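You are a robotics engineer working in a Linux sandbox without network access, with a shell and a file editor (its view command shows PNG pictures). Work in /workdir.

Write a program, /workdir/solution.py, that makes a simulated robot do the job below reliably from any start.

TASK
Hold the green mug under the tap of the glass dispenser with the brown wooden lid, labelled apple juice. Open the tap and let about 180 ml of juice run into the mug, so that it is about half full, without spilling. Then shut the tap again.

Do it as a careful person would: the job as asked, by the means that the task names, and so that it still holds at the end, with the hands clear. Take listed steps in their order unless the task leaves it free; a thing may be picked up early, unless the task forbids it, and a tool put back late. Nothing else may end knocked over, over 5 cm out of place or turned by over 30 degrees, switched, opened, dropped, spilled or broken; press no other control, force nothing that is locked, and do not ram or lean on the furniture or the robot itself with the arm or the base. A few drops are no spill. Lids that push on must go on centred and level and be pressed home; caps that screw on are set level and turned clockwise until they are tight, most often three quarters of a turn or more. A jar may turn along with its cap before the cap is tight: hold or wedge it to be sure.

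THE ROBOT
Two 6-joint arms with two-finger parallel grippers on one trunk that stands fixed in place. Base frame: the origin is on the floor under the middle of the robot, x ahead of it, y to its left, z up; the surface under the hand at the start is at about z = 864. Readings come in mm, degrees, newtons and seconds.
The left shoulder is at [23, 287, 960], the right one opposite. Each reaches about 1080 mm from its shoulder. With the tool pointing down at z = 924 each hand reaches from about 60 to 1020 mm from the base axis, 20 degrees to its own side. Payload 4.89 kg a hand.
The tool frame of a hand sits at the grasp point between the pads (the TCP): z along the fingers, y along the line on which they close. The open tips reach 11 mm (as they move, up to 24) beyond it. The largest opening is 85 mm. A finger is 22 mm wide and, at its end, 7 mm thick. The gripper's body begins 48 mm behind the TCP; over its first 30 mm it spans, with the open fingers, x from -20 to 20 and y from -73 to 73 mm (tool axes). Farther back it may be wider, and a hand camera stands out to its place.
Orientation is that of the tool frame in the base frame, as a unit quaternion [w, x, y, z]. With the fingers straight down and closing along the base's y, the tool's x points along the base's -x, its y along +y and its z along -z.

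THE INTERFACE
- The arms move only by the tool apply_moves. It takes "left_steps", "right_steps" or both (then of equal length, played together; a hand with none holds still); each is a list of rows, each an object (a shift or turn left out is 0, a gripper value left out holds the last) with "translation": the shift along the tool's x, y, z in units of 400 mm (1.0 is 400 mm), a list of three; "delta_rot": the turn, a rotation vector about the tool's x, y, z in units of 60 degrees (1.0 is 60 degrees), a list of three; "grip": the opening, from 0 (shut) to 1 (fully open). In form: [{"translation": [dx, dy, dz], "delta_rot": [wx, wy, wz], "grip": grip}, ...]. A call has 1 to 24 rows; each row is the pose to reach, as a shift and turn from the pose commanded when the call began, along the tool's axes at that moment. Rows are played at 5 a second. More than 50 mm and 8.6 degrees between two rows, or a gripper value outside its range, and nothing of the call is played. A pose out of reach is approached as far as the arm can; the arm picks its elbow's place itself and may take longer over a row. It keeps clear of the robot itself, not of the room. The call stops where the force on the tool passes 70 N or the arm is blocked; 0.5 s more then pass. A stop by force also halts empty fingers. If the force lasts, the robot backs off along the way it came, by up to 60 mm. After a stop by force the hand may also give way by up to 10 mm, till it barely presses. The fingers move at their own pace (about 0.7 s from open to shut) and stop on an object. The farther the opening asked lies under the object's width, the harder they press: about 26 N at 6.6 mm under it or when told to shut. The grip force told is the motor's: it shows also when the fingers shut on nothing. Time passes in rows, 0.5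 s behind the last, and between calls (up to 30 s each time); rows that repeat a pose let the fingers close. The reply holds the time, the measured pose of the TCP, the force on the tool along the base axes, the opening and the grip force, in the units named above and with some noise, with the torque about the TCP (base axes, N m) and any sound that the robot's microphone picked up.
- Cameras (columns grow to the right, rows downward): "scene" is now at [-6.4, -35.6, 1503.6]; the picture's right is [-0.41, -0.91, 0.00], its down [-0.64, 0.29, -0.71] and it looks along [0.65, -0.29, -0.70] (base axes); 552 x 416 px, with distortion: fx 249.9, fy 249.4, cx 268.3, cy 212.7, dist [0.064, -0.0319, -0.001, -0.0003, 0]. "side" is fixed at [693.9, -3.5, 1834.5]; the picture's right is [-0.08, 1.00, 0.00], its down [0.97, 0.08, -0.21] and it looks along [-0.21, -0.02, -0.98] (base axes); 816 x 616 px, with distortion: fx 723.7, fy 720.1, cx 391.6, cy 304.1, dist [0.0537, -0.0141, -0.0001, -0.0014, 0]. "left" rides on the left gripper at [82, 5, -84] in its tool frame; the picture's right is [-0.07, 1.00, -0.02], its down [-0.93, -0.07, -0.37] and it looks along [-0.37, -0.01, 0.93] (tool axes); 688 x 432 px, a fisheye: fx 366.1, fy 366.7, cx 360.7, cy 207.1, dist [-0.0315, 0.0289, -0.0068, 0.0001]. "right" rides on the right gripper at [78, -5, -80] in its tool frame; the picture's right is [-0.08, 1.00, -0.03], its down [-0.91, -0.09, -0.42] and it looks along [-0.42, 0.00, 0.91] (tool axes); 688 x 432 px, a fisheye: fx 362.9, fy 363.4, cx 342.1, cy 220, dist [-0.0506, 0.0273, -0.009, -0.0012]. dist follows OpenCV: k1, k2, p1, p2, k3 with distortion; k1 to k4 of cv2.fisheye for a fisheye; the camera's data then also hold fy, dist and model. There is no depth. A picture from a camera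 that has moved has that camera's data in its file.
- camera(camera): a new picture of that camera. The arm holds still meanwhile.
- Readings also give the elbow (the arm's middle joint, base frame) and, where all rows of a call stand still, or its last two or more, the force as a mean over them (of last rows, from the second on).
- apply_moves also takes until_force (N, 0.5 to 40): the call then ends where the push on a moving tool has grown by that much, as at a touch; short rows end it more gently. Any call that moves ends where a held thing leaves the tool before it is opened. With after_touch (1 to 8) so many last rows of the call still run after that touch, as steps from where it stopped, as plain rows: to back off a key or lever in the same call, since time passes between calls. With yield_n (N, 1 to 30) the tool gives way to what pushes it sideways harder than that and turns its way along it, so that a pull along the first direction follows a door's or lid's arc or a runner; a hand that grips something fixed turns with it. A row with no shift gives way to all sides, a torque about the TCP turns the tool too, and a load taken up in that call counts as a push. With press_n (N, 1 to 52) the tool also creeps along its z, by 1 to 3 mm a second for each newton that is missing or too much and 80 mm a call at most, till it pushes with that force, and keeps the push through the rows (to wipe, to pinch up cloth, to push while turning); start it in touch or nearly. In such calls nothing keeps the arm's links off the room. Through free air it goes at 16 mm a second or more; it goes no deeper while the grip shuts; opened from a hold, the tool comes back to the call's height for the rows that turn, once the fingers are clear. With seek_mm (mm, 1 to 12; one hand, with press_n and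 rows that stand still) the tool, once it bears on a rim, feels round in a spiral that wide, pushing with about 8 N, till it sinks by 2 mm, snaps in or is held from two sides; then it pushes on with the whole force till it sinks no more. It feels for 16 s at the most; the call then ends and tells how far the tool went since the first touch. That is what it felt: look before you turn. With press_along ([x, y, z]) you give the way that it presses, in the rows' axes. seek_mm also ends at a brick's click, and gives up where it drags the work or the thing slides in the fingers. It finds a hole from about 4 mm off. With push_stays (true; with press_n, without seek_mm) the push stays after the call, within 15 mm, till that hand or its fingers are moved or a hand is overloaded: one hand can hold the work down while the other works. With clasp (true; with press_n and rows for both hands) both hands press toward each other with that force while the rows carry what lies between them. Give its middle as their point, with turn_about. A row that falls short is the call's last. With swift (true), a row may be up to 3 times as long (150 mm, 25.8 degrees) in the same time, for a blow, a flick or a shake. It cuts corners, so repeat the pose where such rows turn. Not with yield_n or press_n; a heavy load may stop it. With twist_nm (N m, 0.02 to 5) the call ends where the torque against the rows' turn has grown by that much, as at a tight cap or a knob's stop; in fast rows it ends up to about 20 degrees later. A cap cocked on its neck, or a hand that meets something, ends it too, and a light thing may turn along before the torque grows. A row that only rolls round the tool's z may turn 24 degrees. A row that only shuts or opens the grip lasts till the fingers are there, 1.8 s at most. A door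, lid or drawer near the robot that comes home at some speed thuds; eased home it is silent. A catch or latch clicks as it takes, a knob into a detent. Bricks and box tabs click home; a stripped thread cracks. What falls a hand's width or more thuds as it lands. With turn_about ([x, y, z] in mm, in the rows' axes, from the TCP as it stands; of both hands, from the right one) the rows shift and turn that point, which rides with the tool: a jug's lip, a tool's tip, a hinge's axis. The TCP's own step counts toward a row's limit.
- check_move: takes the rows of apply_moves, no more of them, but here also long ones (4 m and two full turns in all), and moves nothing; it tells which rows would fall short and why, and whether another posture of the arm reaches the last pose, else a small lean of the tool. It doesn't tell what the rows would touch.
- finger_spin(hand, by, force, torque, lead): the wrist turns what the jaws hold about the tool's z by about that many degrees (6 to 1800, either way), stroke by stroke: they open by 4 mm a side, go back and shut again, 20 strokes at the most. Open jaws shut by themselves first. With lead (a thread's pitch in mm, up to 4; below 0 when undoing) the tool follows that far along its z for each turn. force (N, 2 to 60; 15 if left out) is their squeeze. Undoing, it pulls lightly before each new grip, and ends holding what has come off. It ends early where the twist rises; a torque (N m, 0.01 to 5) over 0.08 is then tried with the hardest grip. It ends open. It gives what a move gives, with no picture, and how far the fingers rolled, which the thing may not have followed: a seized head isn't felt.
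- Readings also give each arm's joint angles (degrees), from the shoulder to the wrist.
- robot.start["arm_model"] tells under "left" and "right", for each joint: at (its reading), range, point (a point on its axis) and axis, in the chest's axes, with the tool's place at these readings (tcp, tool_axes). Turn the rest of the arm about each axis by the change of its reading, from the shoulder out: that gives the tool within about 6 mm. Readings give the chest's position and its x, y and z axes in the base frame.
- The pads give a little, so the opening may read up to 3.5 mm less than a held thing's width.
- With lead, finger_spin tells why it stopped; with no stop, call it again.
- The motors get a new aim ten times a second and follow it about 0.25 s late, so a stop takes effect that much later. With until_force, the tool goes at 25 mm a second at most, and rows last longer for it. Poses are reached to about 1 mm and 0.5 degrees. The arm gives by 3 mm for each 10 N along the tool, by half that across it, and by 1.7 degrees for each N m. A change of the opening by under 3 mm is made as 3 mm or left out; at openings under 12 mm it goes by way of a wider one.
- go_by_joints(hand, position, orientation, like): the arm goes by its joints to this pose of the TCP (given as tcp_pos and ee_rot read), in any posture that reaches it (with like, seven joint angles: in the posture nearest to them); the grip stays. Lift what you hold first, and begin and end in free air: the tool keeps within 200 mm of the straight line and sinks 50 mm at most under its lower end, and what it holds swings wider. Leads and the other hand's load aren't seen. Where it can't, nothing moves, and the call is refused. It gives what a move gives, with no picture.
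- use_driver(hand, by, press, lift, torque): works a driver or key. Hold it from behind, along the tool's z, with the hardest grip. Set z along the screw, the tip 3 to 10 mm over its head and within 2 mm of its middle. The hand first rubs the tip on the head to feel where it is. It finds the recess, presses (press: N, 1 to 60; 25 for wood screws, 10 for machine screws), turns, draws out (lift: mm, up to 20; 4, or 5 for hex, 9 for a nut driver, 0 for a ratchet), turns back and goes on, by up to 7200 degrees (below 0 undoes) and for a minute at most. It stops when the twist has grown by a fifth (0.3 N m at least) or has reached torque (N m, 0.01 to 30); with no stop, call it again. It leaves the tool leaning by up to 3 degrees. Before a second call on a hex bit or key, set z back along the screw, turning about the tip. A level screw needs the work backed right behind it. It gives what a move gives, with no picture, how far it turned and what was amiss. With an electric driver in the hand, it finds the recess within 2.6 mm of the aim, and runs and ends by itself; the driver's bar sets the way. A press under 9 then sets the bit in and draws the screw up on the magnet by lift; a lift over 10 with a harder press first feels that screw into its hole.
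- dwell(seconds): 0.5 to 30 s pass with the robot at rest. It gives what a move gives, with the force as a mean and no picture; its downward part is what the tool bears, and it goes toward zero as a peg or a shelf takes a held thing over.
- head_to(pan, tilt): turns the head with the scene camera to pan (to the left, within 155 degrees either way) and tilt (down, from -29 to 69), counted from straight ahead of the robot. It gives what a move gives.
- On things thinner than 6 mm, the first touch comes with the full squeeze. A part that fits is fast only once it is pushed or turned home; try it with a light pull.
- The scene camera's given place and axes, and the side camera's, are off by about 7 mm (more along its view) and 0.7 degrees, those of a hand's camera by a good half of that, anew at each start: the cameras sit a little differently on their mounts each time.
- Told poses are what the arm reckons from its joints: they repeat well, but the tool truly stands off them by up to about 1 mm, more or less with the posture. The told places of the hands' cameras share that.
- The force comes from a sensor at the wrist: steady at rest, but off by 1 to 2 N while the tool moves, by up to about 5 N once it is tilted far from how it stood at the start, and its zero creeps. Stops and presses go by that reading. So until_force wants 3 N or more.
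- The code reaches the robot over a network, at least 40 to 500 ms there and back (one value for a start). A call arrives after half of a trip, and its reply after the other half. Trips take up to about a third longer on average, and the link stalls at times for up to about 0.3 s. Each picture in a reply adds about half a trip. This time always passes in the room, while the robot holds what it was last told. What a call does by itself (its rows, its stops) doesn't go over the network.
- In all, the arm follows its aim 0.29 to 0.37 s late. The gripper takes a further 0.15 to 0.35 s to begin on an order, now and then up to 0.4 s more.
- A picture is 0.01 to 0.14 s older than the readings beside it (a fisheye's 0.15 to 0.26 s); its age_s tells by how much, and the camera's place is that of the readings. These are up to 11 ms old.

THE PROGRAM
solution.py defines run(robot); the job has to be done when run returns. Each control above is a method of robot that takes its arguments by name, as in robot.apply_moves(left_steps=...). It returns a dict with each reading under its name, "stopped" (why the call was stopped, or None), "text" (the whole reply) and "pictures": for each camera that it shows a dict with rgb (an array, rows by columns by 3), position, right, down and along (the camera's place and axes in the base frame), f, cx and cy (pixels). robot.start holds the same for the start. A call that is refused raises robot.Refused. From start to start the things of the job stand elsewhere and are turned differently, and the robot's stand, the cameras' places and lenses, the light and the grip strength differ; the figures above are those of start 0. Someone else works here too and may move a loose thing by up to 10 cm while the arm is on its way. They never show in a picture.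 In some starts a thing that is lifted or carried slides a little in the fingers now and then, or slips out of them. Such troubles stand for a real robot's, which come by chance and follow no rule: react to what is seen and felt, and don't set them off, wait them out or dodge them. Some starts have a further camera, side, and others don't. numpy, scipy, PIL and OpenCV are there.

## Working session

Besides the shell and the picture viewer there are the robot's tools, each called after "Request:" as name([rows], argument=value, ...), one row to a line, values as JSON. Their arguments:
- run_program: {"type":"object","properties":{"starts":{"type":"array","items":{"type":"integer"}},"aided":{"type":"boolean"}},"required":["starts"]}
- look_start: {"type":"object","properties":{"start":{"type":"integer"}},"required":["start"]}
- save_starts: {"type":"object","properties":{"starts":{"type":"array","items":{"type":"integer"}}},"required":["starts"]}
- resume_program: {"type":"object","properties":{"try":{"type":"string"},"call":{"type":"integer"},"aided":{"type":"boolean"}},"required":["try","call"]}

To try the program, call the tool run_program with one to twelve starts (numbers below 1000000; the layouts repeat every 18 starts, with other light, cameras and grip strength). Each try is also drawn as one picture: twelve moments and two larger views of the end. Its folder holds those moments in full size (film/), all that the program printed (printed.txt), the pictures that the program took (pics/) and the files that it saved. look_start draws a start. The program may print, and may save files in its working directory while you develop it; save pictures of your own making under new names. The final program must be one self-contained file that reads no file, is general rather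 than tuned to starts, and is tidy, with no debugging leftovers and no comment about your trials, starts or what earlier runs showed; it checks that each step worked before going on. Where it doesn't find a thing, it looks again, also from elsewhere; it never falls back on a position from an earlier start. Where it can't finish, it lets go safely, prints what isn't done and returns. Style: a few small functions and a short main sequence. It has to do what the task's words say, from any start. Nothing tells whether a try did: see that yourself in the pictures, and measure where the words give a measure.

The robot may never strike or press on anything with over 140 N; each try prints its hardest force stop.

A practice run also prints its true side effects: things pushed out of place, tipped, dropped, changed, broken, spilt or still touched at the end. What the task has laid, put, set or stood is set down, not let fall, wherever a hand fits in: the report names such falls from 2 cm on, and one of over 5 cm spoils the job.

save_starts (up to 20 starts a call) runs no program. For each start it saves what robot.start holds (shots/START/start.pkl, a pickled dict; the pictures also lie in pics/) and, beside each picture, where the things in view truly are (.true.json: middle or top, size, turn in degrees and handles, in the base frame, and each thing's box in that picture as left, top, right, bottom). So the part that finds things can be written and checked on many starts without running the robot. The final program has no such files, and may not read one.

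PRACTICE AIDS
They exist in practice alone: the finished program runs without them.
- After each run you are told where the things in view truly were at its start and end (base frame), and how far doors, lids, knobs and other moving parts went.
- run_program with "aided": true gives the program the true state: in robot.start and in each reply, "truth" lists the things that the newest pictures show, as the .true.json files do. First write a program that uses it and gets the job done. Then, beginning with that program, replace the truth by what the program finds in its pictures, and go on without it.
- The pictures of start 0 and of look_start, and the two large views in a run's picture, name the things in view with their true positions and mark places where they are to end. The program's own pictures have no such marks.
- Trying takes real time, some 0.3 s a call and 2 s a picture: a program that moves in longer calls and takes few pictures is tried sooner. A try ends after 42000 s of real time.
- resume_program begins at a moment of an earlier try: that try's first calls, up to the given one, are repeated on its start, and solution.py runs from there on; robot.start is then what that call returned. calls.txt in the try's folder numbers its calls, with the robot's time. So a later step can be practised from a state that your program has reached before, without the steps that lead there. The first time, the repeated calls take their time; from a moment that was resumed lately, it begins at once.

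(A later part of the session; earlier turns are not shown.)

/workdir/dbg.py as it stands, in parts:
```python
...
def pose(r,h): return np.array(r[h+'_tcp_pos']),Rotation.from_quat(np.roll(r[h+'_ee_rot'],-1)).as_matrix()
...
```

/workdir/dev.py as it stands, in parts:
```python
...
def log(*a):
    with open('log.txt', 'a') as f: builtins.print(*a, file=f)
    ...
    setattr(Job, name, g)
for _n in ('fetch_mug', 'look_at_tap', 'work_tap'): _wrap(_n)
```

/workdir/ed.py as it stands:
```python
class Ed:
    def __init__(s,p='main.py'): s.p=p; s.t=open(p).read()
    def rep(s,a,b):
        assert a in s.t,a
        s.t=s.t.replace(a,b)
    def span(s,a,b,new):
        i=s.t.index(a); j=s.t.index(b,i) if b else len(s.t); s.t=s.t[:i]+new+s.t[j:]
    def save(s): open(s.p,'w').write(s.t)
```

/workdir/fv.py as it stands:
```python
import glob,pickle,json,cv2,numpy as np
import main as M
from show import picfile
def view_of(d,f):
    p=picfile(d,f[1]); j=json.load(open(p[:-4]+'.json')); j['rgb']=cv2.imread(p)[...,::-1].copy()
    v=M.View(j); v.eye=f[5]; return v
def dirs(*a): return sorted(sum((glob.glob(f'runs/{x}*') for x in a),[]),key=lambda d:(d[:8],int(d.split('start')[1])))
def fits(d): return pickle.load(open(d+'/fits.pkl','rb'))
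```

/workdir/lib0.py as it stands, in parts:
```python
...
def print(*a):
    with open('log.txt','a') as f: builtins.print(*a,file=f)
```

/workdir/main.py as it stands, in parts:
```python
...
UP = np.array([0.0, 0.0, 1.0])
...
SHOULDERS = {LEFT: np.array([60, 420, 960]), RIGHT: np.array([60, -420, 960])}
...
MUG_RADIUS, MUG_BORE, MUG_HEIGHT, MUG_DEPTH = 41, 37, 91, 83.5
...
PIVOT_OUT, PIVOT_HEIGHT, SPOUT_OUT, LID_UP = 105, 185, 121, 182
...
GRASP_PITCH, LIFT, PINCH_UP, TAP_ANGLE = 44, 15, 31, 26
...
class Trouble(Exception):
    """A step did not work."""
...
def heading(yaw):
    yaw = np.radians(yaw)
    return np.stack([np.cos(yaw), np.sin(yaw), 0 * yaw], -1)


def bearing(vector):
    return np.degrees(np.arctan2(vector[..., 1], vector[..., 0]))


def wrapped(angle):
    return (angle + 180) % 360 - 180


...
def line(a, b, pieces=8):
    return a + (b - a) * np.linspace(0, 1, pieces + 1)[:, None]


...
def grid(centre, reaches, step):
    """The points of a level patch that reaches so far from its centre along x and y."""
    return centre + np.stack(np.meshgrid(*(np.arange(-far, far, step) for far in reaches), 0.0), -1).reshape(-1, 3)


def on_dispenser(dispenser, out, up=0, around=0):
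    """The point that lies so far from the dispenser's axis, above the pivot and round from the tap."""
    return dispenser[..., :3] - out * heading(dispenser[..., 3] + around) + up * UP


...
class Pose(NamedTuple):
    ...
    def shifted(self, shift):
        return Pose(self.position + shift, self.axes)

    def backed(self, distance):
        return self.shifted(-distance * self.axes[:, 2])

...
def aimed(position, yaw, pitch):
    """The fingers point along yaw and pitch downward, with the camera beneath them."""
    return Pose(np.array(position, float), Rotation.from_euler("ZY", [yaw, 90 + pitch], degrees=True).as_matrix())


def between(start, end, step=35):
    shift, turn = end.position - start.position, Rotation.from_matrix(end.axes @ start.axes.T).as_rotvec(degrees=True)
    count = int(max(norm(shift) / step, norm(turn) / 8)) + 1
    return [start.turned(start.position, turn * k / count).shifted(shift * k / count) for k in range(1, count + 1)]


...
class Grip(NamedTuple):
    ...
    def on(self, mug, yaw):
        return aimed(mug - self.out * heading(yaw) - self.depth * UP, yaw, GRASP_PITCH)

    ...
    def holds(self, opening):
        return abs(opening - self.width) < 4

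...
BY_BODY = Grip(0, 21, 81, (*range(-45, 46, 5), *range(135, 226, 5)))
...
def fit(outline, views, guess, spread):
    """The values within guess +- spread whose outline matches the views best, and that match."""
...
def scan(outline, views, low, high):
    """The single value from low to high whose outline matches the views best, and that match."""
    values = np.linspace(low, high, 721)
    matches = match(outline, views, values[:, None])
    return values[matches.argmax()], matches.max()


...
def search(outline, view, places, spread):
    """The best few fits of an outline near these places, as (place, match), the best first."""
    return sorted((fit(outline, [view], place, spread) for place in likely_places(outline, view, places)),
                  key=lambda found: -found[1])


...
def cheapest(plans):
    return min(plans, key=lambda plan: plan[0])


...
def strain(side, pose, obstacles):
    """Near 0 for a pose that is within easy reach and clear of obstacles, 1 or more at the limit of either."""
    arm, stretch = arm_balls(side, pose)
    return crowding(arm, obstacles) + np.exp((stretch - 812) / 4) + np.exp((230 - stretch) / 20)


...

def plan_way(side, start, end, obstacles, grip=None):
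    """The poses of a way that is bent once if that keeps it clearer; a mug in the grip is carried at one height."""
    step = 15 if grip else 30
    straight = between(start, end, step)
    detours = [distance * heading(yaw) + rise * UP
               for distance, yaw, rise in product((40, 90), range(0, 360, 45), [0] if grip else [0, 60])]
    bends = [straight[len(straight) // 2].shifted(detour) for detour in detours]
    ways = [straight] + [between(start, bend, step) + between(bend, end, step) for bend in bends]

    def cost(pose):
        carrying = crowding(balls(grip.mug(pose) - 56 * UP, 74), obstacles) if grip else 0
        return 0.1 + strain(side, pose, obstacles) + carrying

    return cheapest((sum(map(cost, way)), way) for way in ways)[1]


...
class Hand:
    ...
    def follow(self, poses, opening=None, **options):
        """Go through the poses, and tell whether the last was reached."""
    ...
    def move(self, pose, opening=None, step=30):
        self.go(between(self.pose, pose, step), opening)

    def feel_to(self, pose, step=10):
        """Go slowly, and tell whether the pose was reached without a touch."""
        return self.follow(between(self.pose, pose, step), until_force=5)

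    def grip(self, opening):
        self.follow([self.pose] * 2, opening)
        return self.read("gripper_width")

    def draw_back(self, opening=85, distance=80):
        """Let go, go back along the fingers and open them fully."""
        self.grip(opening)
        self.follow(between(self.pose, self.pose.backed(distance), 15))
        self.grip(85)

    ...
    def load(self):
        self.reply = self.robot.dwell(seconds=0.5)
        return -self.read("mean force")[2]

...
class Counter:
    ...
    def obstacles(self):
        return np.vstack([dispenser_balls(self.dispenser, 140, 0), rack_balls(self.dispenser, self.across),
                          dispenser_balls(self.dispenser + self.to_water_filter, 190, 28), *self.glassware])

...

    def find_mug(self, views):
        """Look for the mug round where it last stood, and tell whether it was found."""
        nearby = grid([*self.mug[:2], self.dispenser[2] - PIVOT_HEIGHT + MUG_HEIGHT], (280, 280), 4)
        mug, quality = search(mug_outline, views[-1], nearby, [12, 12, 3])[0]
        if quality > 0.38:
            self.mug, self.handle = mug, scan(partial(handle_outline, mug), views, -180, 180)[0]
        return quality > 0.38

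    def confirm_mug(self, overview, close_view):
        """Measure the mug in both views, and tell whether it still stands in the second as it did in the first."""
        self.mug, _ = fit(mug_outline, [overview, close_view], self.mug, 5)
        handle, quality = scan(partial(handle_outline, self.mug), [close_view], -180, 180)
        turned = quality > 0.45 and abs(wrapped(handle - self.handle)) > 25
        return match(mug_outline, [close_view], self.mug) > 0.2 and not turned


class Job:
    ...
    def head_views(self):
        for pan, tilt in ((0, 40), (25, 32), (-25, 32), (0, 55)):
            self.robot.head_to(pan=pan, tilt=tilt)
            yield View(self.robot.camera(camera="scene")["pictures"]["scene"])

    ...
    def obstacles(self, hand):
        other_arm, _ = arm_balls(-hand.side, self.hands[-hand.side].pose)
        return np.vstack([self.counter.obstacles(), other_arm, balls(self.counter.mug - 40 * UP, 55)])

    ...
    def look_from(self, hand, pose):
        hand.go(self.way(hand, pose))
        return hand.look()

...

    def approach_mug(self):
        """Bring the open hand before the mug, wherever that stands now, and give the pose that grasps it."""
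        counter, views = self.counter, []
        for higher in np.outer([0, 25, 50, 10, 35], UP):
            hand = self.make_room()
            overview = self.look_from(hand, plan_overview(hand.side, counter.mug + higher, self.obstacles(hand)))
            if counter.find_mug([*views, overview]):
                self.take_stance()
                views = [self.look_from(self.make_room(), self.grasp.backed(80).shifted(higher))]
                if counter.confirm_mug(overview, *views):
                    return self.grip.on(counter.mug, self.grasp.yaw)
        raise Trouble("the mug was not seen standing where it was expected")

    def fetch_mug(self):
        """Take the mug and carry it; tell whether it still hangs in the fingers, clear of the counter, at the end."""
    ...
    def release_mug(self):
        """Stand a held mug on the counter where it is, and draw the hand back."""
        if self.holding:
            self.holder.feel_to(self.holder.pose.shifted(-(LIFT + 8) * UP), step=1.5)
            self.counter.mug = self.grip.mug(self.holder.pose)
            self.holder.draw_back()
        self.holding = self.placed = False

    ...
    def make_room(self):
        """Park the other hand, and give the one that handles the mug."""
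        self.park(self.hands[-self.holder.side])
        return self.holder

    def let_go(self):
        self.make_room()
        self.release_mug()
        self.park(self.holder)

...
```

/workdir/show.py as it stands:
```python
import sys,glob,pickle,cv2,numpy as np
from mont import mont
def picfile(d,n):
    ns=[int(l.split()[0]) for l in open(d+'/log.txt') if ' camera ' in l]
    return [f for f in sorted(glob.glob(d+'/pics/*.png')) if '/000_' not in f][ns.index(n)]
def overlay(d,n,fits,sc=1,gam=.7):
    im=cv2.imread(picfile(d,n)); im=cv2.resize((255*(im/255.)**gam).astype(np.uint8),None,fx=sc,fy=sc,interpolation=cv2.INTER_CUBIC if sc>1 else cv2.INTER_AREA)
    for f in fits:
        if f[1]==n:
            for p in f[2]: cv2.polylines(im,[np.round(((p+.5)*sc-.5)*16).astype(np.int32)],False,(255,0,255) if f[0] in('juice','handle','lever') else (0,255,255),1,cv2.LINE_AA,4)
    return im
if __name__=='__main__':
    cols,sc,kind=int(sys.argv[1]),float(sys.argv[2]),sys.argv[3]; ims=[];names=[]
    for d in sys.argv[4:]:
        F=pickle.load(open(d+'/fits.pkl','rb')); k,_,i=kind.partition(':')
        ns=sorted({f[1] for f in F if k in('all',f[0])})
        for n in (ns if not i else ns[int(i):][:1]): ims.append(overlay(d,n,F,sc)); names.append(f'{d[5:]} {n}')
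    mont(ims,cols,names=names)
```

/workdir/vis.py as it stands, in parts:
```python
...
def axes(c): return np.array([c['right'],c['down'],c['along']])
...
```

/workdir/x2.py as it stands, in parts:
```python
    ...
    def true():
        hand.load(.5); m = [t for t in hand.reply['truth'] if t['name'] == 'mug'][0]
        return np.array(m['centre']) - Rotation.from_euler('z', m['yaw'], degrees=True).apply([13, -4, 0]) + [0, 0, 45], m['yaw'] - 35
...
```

View /workdir/pics/m.png

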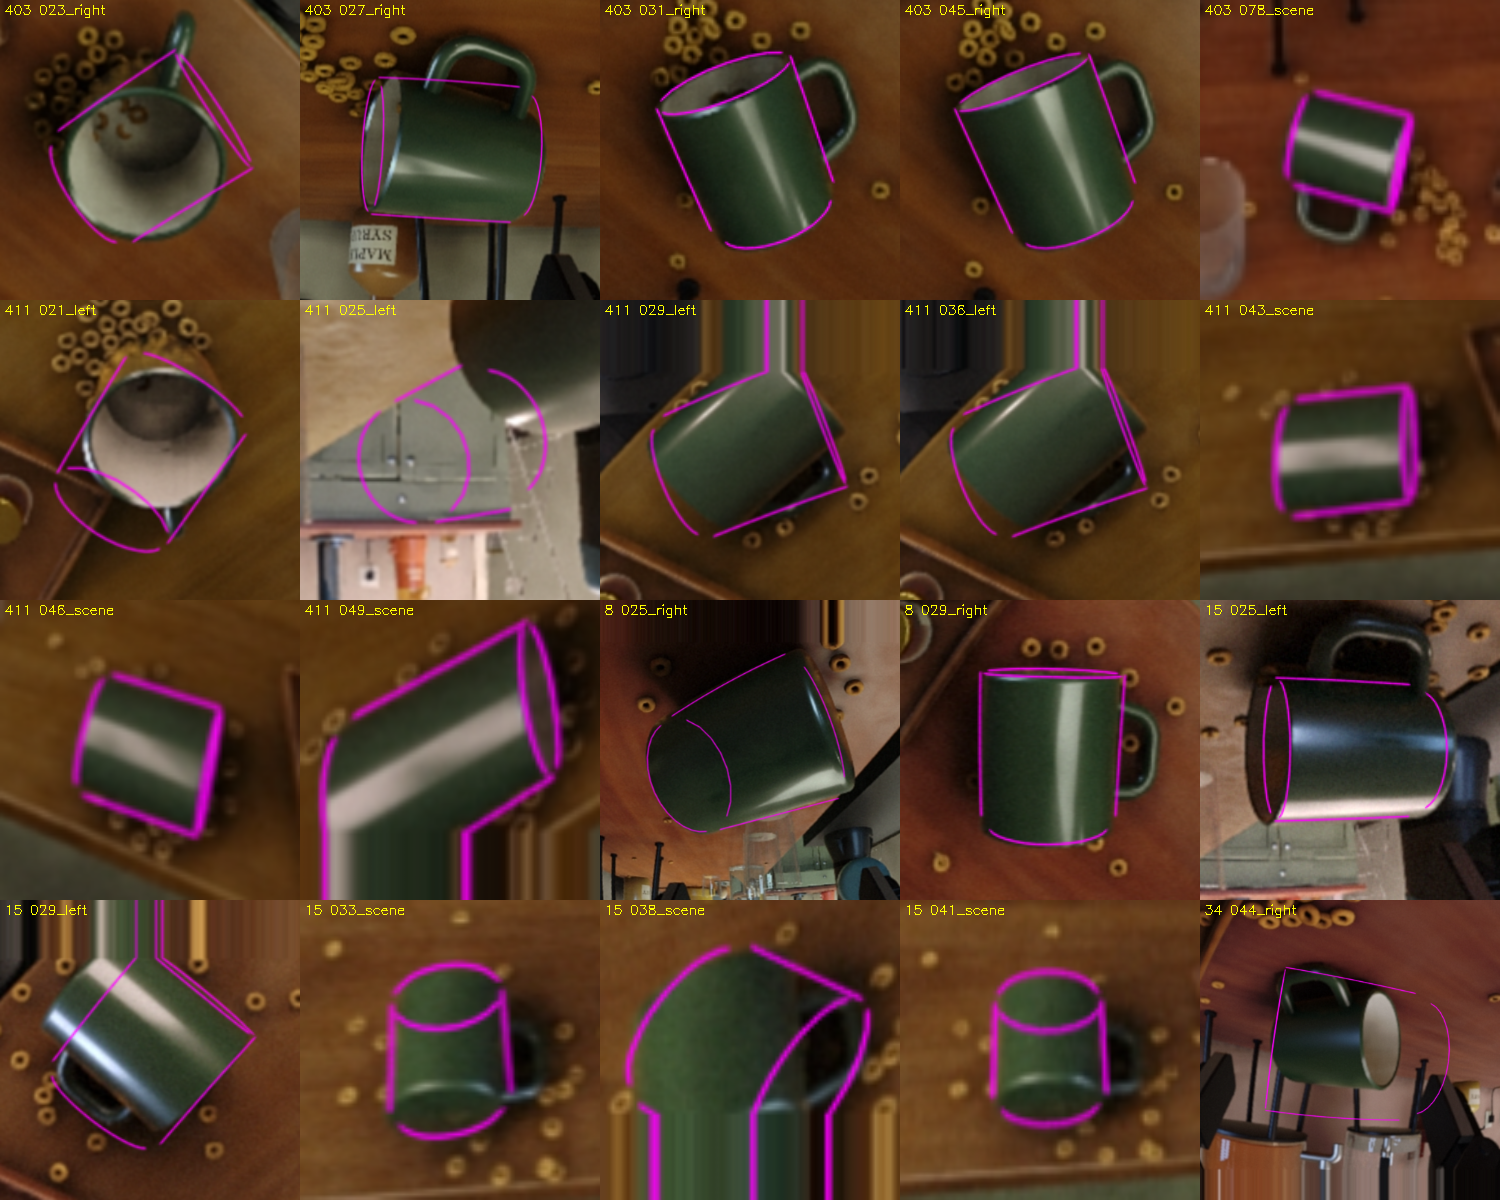

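```bash
cd /workdir && python3 - <<'E'
import pickle,glob
s=pickle.load(open(sorted(glob.glob('shots/*/start.pkl'))[0],'rb'))
for h in ('left','right'):
    m=s['arm_model'][h]
    print(h, m if not isinstance(m,dict) else {k:v for k,v in m.items()})
E
ls *.py | tr '\n' ' '; cat t6.py; python3 - <<'E'
import json,glob
t=json.load(open(glob.glob('/workdir/shots/15/pics/*scene.true.json')[0]))
for x in (t if isinstance(t,list) else t.get('things',t)): print(str(x)[:230])
E
```

```text
left {'at': [15.49, -6.44, 0.0, 82.18, 75.74, 90.0, 15.5], 'range': [[-170.0, 170.0], [-95.0, 112.0], [0.0, 0.0], [2.0, 164.0], [-66.0, 273.0], [-170.0, 170.0], [-175.0, 175.0]], 'point': [[60.0, 420.0, 0.0], [23.1, 287.0, 0.0], [23.1, 287.0, 0.0], [12.2, 426.0, 422.3], [378.3, 324.5, 518.8], [344.4, 202.1, 518.8], [440.8, 175.4, 418.8]], 'axis': [[0.0, 0.0, -1.0], [0.2671, 0.9637, 0.0], [0.0, 0.0, 0.0], [0.2671, 0.9637, 0.0], [-0.2671, -0.9637, 0.0], [0.9637, -0.2671, 0.0], [0.0, 0.0, 1.0]], 'slides': [False, False, False, False, False, False, False], 'tcp': [440.8, 175.4, 276.8], 'tool_axes': [[-1.0, -0.0002, 0.0], [-0.0002, 1.0, 0.0], [0.0, 0.0, -1.0]]}
right {'at': [-1.39, -8.92, 0.0, 83.93, 75.04, 90.03, -1.4], 'range': [[-170.0, 170.0], [-95.0, 112.0], [0.0, 0.0], [2.0, 164.0], [-66.0, 273.0], [-170.0, 170.0], [-175.0, 175.0]], 'point': [[60.0, -420.0, 0.0], [63.3, -282.0, 0.0], [63.3, -282.0, 0.0], [-5.7, -411.4, 419.9], [372.9, -420.6, 521.2], [376.0, -293.6, 521.2], [476.0, -296.1, 421.3]], 'axis': [[0.0, 0.0, 1.0], [0.0242, 0.9997, 0.0], [0.0, 0.0, 0.0], [0.0242, 0.9997, 0.0], [-0.0242, -0.9997, 0.0], [-0.9997, 0.0242, -0.0004], [0.0004, -0.0005, -1.0]], 'slides': [False, False, False, False, False, False, False], 'tcp': [476.0, -296.2, 279.2], 'tool_axes': [[-1.0, -0.0002, -0.0004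], [-0.0002, 1.0, -0.0005], [0.0004, -0.0005, -1.0]]}
dbg.py dev.py e1.py e10.py e11.py e2.py e3.py e4.py e5.py e6.py e7.py e8.py e9.py ed.py fv.py lay.py lev.py lib0.py main.py main_v1.py main_v2.py main_v3.py main_v4.py main_v5.py mont.py p_vision.py rep.py s2.py show.py solution.py summ.py t1.py t10.py t11.py t12.py t13.py t14.py t15.py t16.py t17.py t18.py t19.py t2.py t20.py t21.py t22.py t23.py t24.py t25.py t26.py t27.py t28.py t29.py t3.py t30.py t31.py t32.py t33.py t34.py t4.py t5.py t6.py t7.py t8.py t9.py top.py vis.py x1.py x2.py x3.py from fv import *
from main import *
import sys
L=pickle.load(open('layouts.pkl','rb'))
C=pickle.load(open('counters.pkl','rb'))
gap=lambda a,b:round((cdist(a[:,:3],b[:,:3])-a[:,3:]-b[:,3]).min())
def tell(s,mug,handle):
  l=L[s]; c=C[s]; c.dispenser=D=l['disp']; ob=c.obstacles()
  print(s,np.round(mug[:2]),round(handle),end=' ')
  for i in range(5):
    t=time.time()
    h,p=plan_stance(D,mug,handle,ob); goal=h[1].under_spout(D,*h[2:])
    side,grip,g,end=plan_carry(h[0],h[1],goal,mug,handle,ob); t=time.time()-t
    A,sa=arm_balls(side,end); G,sg=arm_balls(side,g)
    w=plan_way(side,g.shifted(15*UP),end,ob,grip)
    print('      '*(i>0),(h[0],h[1].out,*h[2:]),p,f"{side} {grip.out} yaw {g.yaw:.0f}>{end.yaw:.0f} str {sg:.0f}>{sa:.0f} gap {gap(G,ob)}>{min(gap(arm_balls(side,q)[0],ob) for q in w)}>{gap(A,ob)} t {t:.1f}")
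    if end is goal: break
    mug=grip.mug(end)-15*UP; handle+=end.yaw-g.yaw
if __name__=='__main__':
  for s,l in L.items(): tell(s,l['mug'],l['handle'])
  for m,h in (([995,39,944],-154),([962,36,944],-166),([903,76,944],-155),([877,12,944],-164),([962,36,944],-196),([921,-19,944],90),([921,-19,944],30),([921,-19,944],-40)): tell(16,np.array(m,float),h)
{'name': 'mug', 'centre': [432.0, 151.0, 907.0], 'size': [108.0, 90.0, 92.0], 'yaw': 6.0, 'tilt': 0, 'foot_top_z': [861.0, 953.0], 'handles': [[481.0, 119.0, 914.0]], 'box': [243, 192, 275, 229]}
{'name': 'juice dispenser lid', 'centre': [650.0, 304.0, 1233.0], 'size': [132.0, 132.0, 36.0], 'yaw': -28.0, 'tilt': 0, 'foot_top_z': [1215.0, 1251.0], 'handles': [[650.0, 304.0, 1247.0]], 'box': [187, 46, 239, 74]}
{'name': 'mini apricot jam', 'centre': [390.0, -63.0, 887.0], 'size': [38.0, 38.0, 38.0], 'yaw': -67.0, 'tilt': 0, 'foot_top_z': [867.0, 906.0], 'box': [320, 225, 335, 242]}
{'name': 'mini cherry jam', 'centre': [363.0, 4.0, 887.0], 'size': [38.0, 38.0, 38.0], 'yaw': -51.0, 'tilt': 0, 'foot_top_z': [867.0, 906.0], 'box': [297, 229, 311, 246]}
{'name': 'mini apricot jam', 'centre': [437.0, -45.0, 887.0], 'size': [38.0, 38.0, 38.0], 'yaw': -85.0, 'tilt': 0, 'foot_top_z': [867.0, 906.0], 'box': [316, 211, 329, 228]}
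{'name': 'granola dispenser crank', 'centre': [658.0, -76.0, 1055.0], 'handles': [[646.0, -77.0, 1042.0]], 'moves': 'turns', 'axis': [1.0, 0.06, 0.0], 'pivot': [681.0, -75.0, 1083.0], 'now': 0.0, 'shut_open': [0.0, 360.0]}
{'name': 'mini cherry jam', 'centre': [410.0, 22.0, 887.0], 'size': [38.0, 38.0, 38.0], 'yaw': -50.0, 'tilt': 0, 'foot_top_z': [867.0, 906.0], 'box': [293, 215, 306, 231]}
{'name': 'mini honey', 'centre': [414.0, -127.0, 887.0], 'size': [38.0, 38.0, 38.0], 'yaw': -43.0, 'tilt': 0, 'foot_top_z': [867.0, 906.0], 'box': [342, 221, 358, 238]}
{'name': 'mini honey', 'centre': [463.0, -109.0, 887.0], 'size': [38.0, 38.0, 38.0], 'yaw': -81.0, 'tilt': 0, 'foot_top_z': [867.0, 906.0], 'box': [336, 208, 351, 224]}
{'name': 'jam tray', 'centre': [437.0, -81.0, 871.0], 'size': [300.0, 160.0, 20.0], 'yaw': -68.0, 'tilt': 0, 'foot_top_z': [861.0, 881.0], 'box': [281, 196, 392, 257]}
{'name': 'mini plum jam', 'centre': [443.0, -192.0, 887.0], 'size': [38.0, 38.0, 38.0], 'yaw': -67.0, 'tilt': 0, 'foot_top_z': [867.0, 906.0], 'box': [364, 217, 381, 234]}
{'name': 'juice dispenser tap', 'centre': [601.0, 211.0, 1069.0], 'handles': [[601.0, 211.0, 1076.0]], 'moves': 'turns', 'axis': [0.88, -0.47, 0.0], 'pivot': [601.0, 211.0, 1046.0], 'now': 0.0, 'shut_open': [0.0, 60.0], 'box': [24
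{'name': 'mini plum jam', 'centre': [491.0, -173.0, 887.0], 'size': [38.0, 38.0, 38.0], 'yaw': -55.0, 'tilt': 0, 'foot_top_z': [867.0, 906.0], 'box': [357, 204, 373, 220]}
{'name': 'juice dispenser', 'centre': [638.0, 280.0, 1041.0], 'size': [165.0, 206.0, 361.0], 'yaw': -28.0, 'tilt': 0, 'foot_top_z': [861.0, 1221.0], 'box': [188, 62, 259, 184]}
{'name': 'water filter tap', 'centre': [510.0, 570.0, 1069.0], 'handles': [[510.0, 570.0, 1076.0]], 'moves': 'turns', 'axis': [0.23, -0.97, 0.0], 'pivot': [510.0, 570.0, 1046.0], 'now': 0.0, 'shut_open': [0.0, 60.0], 'box': [113, 
{'name': 'granola dispenser lid', 'centre': [734.0, -71.0, 1363.0], 'size': [128.0, 128.0, 36.0], 'yaw': -87.0, 'tilt': 0, 'foot_top_z': [1345.0, 1381.0], 'handles': [[734.0, -71.0, 1377.0]]}
```

```bash
cd /workdir && python3 - <<'E'
from ed import Ed
e=Ed()
e.rep('''def plan_way(side,''','''def plan_righting(fallen, place, obstacles):
    """The side, the grasp and the poses that swing a fallen mug upright and hold it over the place."""
    plans, point = [], fallen[:3] + (MUG_HEIGHT / 2 - BY_BODY.depth) * heading(fallen[3]) + 3 * UP
    for side, lean, askew in product(SHOULDERS, (GRASP_PITCH, -25), range(-120, 121, 20)):
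        ahead = bearing(point - SHOULDERS[side]) + 15 * side
        twist = wrapped(fallen[3] + 180 * (lean < 0) - ahead)
        first, last = [ahead + twist, 90 + lean], [ahead + askew, lean % 180]
        swing = list(map(aimed, line(point + 62 * UP, place + LIFT * UP, 39), *np.linspace(first, last, 40).T))
        grasp, end = aimed(point, *first), aimed(place - BY_BODY.depth * UP, *last)
        poses = swing[::8] + [pose.backed(distance) for pose in (grasp, end) for distance in (0, 45, 90)]
        cost = sum(strain(side, pose, obstacles) for pose in poses) + (twist / 140) ** 8 + abs(askew - twist) / 200
        plans.append((cost, (side, grasp, between(grasp, swing[0], 8) + swing + [end.shifted(LIFT * UP)])))
    cost, plan = cheapest(plans)
    if cost > 2:
        raise Trouble("the mug lies on its side where no hand can take it")
    return plan


def plan_way(side,''')
e.span('''    def find_mug(self, views):''','''    def confirm_mug''','''    def near_mug(self, height, reach, step):
        return grid([*self.mug[:2], self.dispenser[2] - PIVOT_HEIGHT + height], (reach, reach), step)

    def find_mug(self, views):
        """Look for the mug round where it last stood, and tell whether it was found upright."""
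        mug, quality = search(mug_outline, views[-1], self.near_mug(MUG_HEIGHT, 280, 4), [12, 12, 3])[0]
        middle = mug - (MUG_HEIGHT - MUG_RADIUS) * UP
        found = quality > max(0.38, fit(fallen_outline, views[-1:], [*middle, 0], [60, 60, 3, 180])[1])
        if found:
            self.mug, self.handle = mug, scan(partial(handle_outline, mug), views, -180, 180)[0]
        return found

    def find_fallen_mug(self, view):
        places = [[*middle, yaw] for middle in self.near_mug(MUG_RADIUS, 200, 12) for yaw in range(0, 360, 15)]
        return search(fallen_outline, view, np.array(places), [15, 15, 3, 180])[0]

''')
e.rep('''                    return self.grip.on(counter.mug, self.grasp.yaw)
''','''                    return self.grip.on(counter.mug, self.grasp.yaw)
            else:
                self.stand_mug_up()
''')
e.rep('''    def approach_mug(self):''','''    def stand_mug_up(self):
        """If the mug is seen lying on its side, stand it up a little nearer to the spout."""
        self.let_go()
        counter, views = self.counter, []
        fallen, quality = counter.find_fallen_mug(next(self.head_views()))
        if quality < 0.5:
            return
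        inward = heading(bearing(on_dispenser(counter.dispenser, 2 * SPOUT_OUT) - fallen[:3]))
        counter.mug = fallen[:3] + 30 * inward + (MUG_HEIGHT - MUG_RADIUS) * UP
        side, grasp, swing = plan_righting(fallen, counter.mug, counter.obstacles())
        for distance in (170, 130, 90):
            hand = self.holder = self.hands[side]
            views.append(self.look_from(self.make_room(), grasp.backed(distance)))
            fallen, quality = fit(fallen_outline, views, fallen, [25, 25, 3, 200])
            side, grasp, swing = plan_righting(fallen, counter.mug, counter.obstacles())
        if quality > 0.35 and len(between(hand.pose, grasp.backed(90))) == 1:
            hand.move(grasp.backed(80))
            self.grip, self.holding = BY_BODY, hand.feel_to(grasp) and BY_BODY.holds(hand.grip(BY_BODY.width - 9))
            if not self.holding:
                hand.draw_back()
            elif not hand.follow(swing):
                hand.move(grasp.shifted(LIFT * UP))
            self.release_mug()

    def approach_mug(self):''')
e.save()
E
cat > t35.py <<'E'
import pickle,time
from main import *
import main
np.set_printoptions(suppress=True,precision=0,linewidth=220)
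import fv
L=pickle.load(open('layouts.pkl','rb')); C=pickle.load(open('counters.pkl','rb'))
for s,l in L.items():
    c=C[s]; c.dispenser=D=l['disp']; ob=c.obstacles(); out=[]
    for yaw in range(0,360,30):
        f=np.array([*(l['mug']-50*UP),yaw]); place=f[:3]+30*heading(bearing(on_dispenser(D,242)-f[:3]))+50*UP
        try:
            side,g,sw=plan_righting(f,place,ob); out.append(f"{'L' if side>0 else 'R'}{'a' if sw[-1].axes[2,0]<0 else 'b'}{sw[-1].yaw:4.0f}")
        except Trouble: out.append('  --  ')
    print(f'{s:2d}',l['mug'][:2],'|'.join(out))
E
time python3 t35.py
```

```text
 0 [615. -43.]   --  |  --  |  --  |  --  |  --  |  --  |  --  |Rb  79|La  73|Ra  77|  --  |  --  
 1 [532. -28.]   --  |  --  |  --  |Lb  73|Ra 107|Rb 107|Rb  86|Rb -35|Rb -36|La -30|  --  |  --  
 2 [464. -84.]   --  |  --  |  --  |Ra  87|Ra 107|Rb 107|Rb 107|Rb -35|Rb -36|Rb -37|Rb -38|  --  
 3 [673.  68.]   --  |  --  |  --  |  --  |  --  |  --  |  --  |Rb 104|Rb 103|Rb  82|Ra 102|  --  
 4 [ 605. -254.]   --  |Ra  42|Lb  26|  --  |Rb 124|Rb 124|Rb 123|Rb 141|Rb 140|Ra -20|Ra -20|Ra -20
 5 [372. -12.]   --  |  --  |  --  |  --  |Rb 100|Rb 100|Rb 100|Rb  99|La  59|La  39|Ra  35|  --  
 6 [796. 172.]   --  |  --  |  --  |Lb  58|Lb  58|  --  |Lb  56|Lb  55|La -85|Lb -85|  --  |  --  
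 7 [401. -72.]   --  |  --  |  --  |  --  |  --  |Rb 113|Rb 113|Lb  77|Rb 110|La  38|Ra  88|Ra  88
 8 [384. -85.] Lb  80|  --  |  --  |  --  |  --  |  --  |Rb 113|Lb  75|Lb  76|Rb 109|Ra 108|Ra 108
 9 [436. -17.] Lb  28|Lb  28|Lb  68|  --  |Rb 114|Rb 134|Rb 134|Rb 133|Rb -29|Rb -30|Ra -51|Rb -31
10 [439. 140.] Rb -21|Lb  41|La  62|Lb  81|Ra 123|Rb 123|Rb 123|Rb 122|La-104|La-104|Ra -61|Ra -21
11 [873. 111.]   --  |  --  |  --  |La  36|La  35|  --  |Lb -66|Lb -67|Lb -87|  --  |  --  |  --  
12 [ 445. -219.]   --  |  --  |Lb  38|  --  |  --  |Rb  95|Lb  34|Lb  34|Lb  34|Ra  90|  --  |  --  
13 [459.  81.]   --  |  --  |Lb  57|Lb  97|  --  |  --  |Rb 118|Rb  97|La -88|La -87|Ra  -6|  --  
14 [444.  33.]   --  |  --  |Lb  52|Ra  96|Ra  97|Rb  97|Rb  97|La-113|La-113|La -92|Rb -48|  --  
15 [419. 154.]   --  |  --  |Lb  62|  --  |Rb 105|Rb 105|Rb 105|Rb 104|La-105|La-104|Rb -39|Rb -19
16 [921. -19.]   --  |  --  |  --  |  --  |  --  |  --  |  --  |  --  |  --  |  --  |  --  |  --  
17 [361. -59.] Lb  19|Lb  40|Lb  59|Lb  79|Ra 118|Rb 138|Rb 137|La -85|La -85|La -84|Rb -68|Ra -28
real	0m26.099s
user	0m26.169s
sys	0m0.043s
```

```bash
cd /workdir && cat > t36.py <<'E'
import pickle,time,sys
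from main import *
from multiprocessing import Pool
np.set_printoptions(suppress=True,precision=1,linewidth=220)
import fv
L=pickle.load(open('layouts.pkl','rb')); C=pickle.load(open('counters.pkl','rb'))
def plans(a):
    s,yaw=a; l=L[s]; c=C[s]; c.dispenser=D=l['disp']; ob=c.obstacles()
    fallen=np.array([*(l['mug']-50*UP),yaw]); out=[]
    point = fallen[:3] + (MUG_HEIGHT / 2 - BY_BODY.depth) * heading(fallen[3]) + 3 * UP
    for side, lean, askew, sh in product(SHOULDERS, (44,34,-10,-25,-40), range(-150, 151, 30),(0,30,80)):
        place=fallen[:3]+sh*heading(bearing(on_dispenser(D,242)-fallen[:3]))+50*UP
        ahead = bearing(point - SHOULDERS[side]) + 15 * side
        twist = wrapped(fallen[3] + 180 * (lean < 0) - ahead)
        first, last = [ahead + twist, 90 + lean], [ahead + askew, lean % 180]
        swing = list(map(aimed, line(point + 62 * UP, place + LIFT * UP, 4), *np.linspace(first, last, 5).T))
        grasp, end = aimed(point, *first), aimed(place - BY_BODY.depth * UP, *last)
        S=[max(strain(side,p,ob) for p in ps) for ps in ([grasp.backed(d) for d in (0,45,90)],swing,[end.backed(d) for d in (0,40,80)])]
        out.append((side,lean,askew,sh,twist,*S))
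    return np.array(out)
keys=[(s,y) for s in L for y in range(0,360,30)]
R=Pool().map(plans,keys)
def rate(name,f,th=1):
    ok=np.array([(r[f(r)&(abs(r[:,4])<150)][:,5:].max(1)<th).any() for r in R]); print(name,ok.mean().round(2),ok.reshape(18,12).sum(1))
I=lambda c,v:(lambda r:np.isin(r[:,c],v))
for th in (1,2):
  rate('base',lambda r:I(1,[44,-25])(r)&(abs(r[:,2])<=120)&(r[:,3]==30),th)
  rate('150',lambda r:I(1,[44,-25])(r)&(r[:,3]==30),th)
  rate('150 -10',lambda r:I(1,[44,-10])(r)&(r[:,3]==30),th)
  rate('150 only -10',lambda r:I(1,[-10])(r)&(r[:,3]==30),th)
  rate('150 only -10,-25',lambda r:I(1,[-10,-25])(r)&(r[:,3]==30),th)
  rate('150 44,-10,-25',lambda r:I(1,[44,-10,-25])(r)&(r[:,3]==30),th)
  rate('leans',lambda r:(r[:,3]==30),th)
  rate('all',lambda r:r[:,3]>=0,th)
print('grasp alone',np.mean([(r[abs(r[:,4])<150][:,5]<1).any() for r in R]))
E
time python3 t36.py
```

```text
base 0.6 [ 4  6  8  4 10  7  5  8  7 11 12  5  6  7  9  9  0 12]
150 0.61 [ 4  6  8  4 10  7  5  8  7 11 12  6  6  7  9  9  0 12]
150 -10 0.71 [ 8  8 10  4 10  9  6 10 10 12 12  4  7  9 11 12  0 12]
150 only -10 0.65 [ 5  8 10  2  9  9  4 10  8 12 12  4  4  9 11 12  0 12]
150 only -10,-25 0.7 [ 8  8 10  4  9  9  6 10 10 12 12  6  4  9 11 12  0 12]
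150 44,-10,-25 0.73 [ 8  8 10  4 10  9  7 10 10 12 12  6  7  9 11 12  0 12]
leans 0.74 [ 8  8 10  4 11  9  8 10 10 12 12  6  8  9 11 12  0 12]
all 0.75 [ 8  8 10  5 11  9  8 10 10 12 12  6  9  9 11 12  0 12]
base 0.64 [ 7  7  9  4 10  7  5  8  8 12 12  5  7  7  9 10  0 12]
150 0.65 [ 7  7  9  5 10  7  5  8  8 12 12  6  7  7  9 10  0 12]
150 -10 0.75 [ 8  8 10  4 10 11  6 11 10 12 12  5  8 11 12 12  0 12]
150 only -10 0.71 [ 5  8 10  3  9 11  4 11 10 12 12  5  6 11 12 12  0 12]
150 only -10,-25 0.75 [ 8  8 10  5  9 11  7 11 10 12 12  6  7 11 12 12  0 12]
150 44,-10,-25 0.77 [ 8  8 10  5 10 11  7 11 10 12 12  6  9 11 12 12  0 12]
leans 0.78 [ 8  8 10  5 11 11  8 11 10 12 12  6  9 11 12 12  0 12]
all 0.78 [ 8  8 10  5 11 11  8 11 10 12 12  6  9 11 12 12  0 12]
grasp alone 0.7916666666666666
real	0m56.640s
user	1m51.757s
sys	0m0.084s
```

```bash
cd /workdir && python3 - <<'E'
from ed import Ed
e=Ed()
e.span('def plan_righting','def plan_way','''def plan_righting(fallen, place, obstacles):
    """The side, the grasp and the poses that swing a fallen mug upright and hold it over the place."""
    plans, point = [], fallen[:3] + (MUG_HEIGHT / 2 - BY_BODY.depth) * heading(fallen[3]) + 3 * UP
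    for side, lean, askew in product(SHOULDERS, (GRASP_PITCH, -30, -15), range(-120, 121, 30)):
        ahead = bearing(point - SHOULDERS[side]) + 15 * side
        twist = wrapped(fallen[3] + 180 * (lean < 0) - ahead)
        first, last = [ahead + twist, 90 + lean], [ahead + askew, lean % 180]
        swing = list(map(aimed, line(point + 62 * UP, place + LIFT * UP, 39), *np.linspace(first, last, 40).T))
        grasp, end = aimed(point, *first), aimed(place - BY_BODY.depth * UP, *last)
        poses = swing[::8] + [pose.backed(distance) for pose in (grasp, end) for distance in (0, 45, 90)]
        tightness = max(strain(side, pose, obstacles) for pose in poses) + (twist / 155) ** 10
        if tightness < 1:
            way = between(grasp, swing[0], 8) + swing + [end.shifted(LIFT * UP)]
            plans.append((tightness + abs(askew - twist) / 800 - abs(lean) / 200, (side, grasp, way)))
    if not plans:
        raise Trouble("the mug lies on its side where no hand can take it")
    return cheapest(plans)[1]


''')
e.save()
E
python3 t35.py; sed -i "s/for _n in ('fetch_mug',/for _n in ('stand_mug_up', 'fetch_mug',/" dev.py; cat >> dev.py <<'E'
_pr = plan_righting
def plan_righting(*a):
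    r = _pr(*a); log('  righting', a[0], r[0], 'z', r[1].axes[:, 2], '>', r[2][-1].axes[:, 2]); return r
E
cat main.py dev.py > solution.py
```

```text
 0 [615. -43.]   --  |  --  |Lb  67|Lb  67|  --  |Rb 111|Rb  80|Rb  79|La  63|Ra  77|  --  |  --  
 1 [532. -28.]   --  |  --  |  --  |Lb  63|Rb  87|Rb  87|Rb  86|Rb -35|La -31|Ra -37|  --  |  --  
 2 [464. -84.]   --  |  --  |  --  |Ra 117|Ra  87|Lb  83|Lb  82|La  -8|La  -8|Ra -37|Rb -68|  --  
 3 [673.  68.]   --  |  --  |  --  |  --  |  --  |  --  |  --  |Rb 114|Rb  83|Rb  82|Ra 112|  --  
 4 [ 605. -254.]   --  |Ra  32|Lb  26|  --  |Rb 124|Rb 124|Rb 123|Rb 121|Rb 120|Ra -30|Ra -30|Ra -30
 5 [372. -12.]   --  |  --  |Lb  53|  --  |Rb 100|Rb 100|Rb 100|Rb  99|La  49|La  49|Ra  35|  --  
 6 [796. 172.]   --  |Lb  58|Lb  58|Lb  58|Lb  58|  --  |Lb  56|Lb  55|La -65|Lb -65|  --  |  --  
 7 [401. -72.] Lb  52|Lb  52|Lb  52|  --  |  --  |Lb  79|Rb 123|Lb  77|La  48|La  48|Ra  88|Ra  88
 8 [384. -85.] Lb  50|Lb  50|Lb  50|  --  |  --  |Rb  94|Rb 123|Lb  75|Lb  76|La  76|Ra 118|Rb 118
 9 [436. -17.] Lb  28|Lb  28|Lb  58|Lb  87|Ra 124|Ra 124|Rb 124|Rb 123|La  -7|La  -6|Ra -31|Rb -31
10 [439. 140.] Rb -21|Lb  41|La  72|La 101|Ra 103|Ra 133|Rb 103|Lb-114|La-114|La-114|Ra -51|Ra -21
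11 [873. 111.]   --  |  --  |  --  |La  26|La  25|  --  |Lb -66|Lb -67|La -97|  --  |  --  |  --  
12 [ 445. -219.]   --  |  --  |Rb 104|Rb  75|  --  |Rb 105|Lb  44|La  44|Lb  44|Ra 100|Ra  69|  --  
13 [459.  81.]   --  |Lb  37|Lb  67|Lb  97|  --  |  --  |Rb  98|Rb  97|La  32|La  33|Ra -86|  --  
14 [444.  33.]   --  |Lb  32|Lb  62|Ra  96|Ra  97|Ra  97|Rb  97|La -93|La -93|La -92|Rb -58|  --  
15 [419. 154.] Rb -19|Lb  41|Lb  72|Lb  71|Ra 105|Ra 105|Rb 105|Rb -46|Rb -47|Rb -48|Rb -49|Rb -19
16 [921. -19.]   --  |  --  |  --  |  --  |  --  |  --  |  --  |  --  |  --  |  --  |  --  |  --  
17 [361. -59.] Lb  19|Lb  20|Lb  49|Ra  97|Ra 128|Ra 128|Rb 127|La -15|La -15|La -14|Ra -58|Ra -28
```

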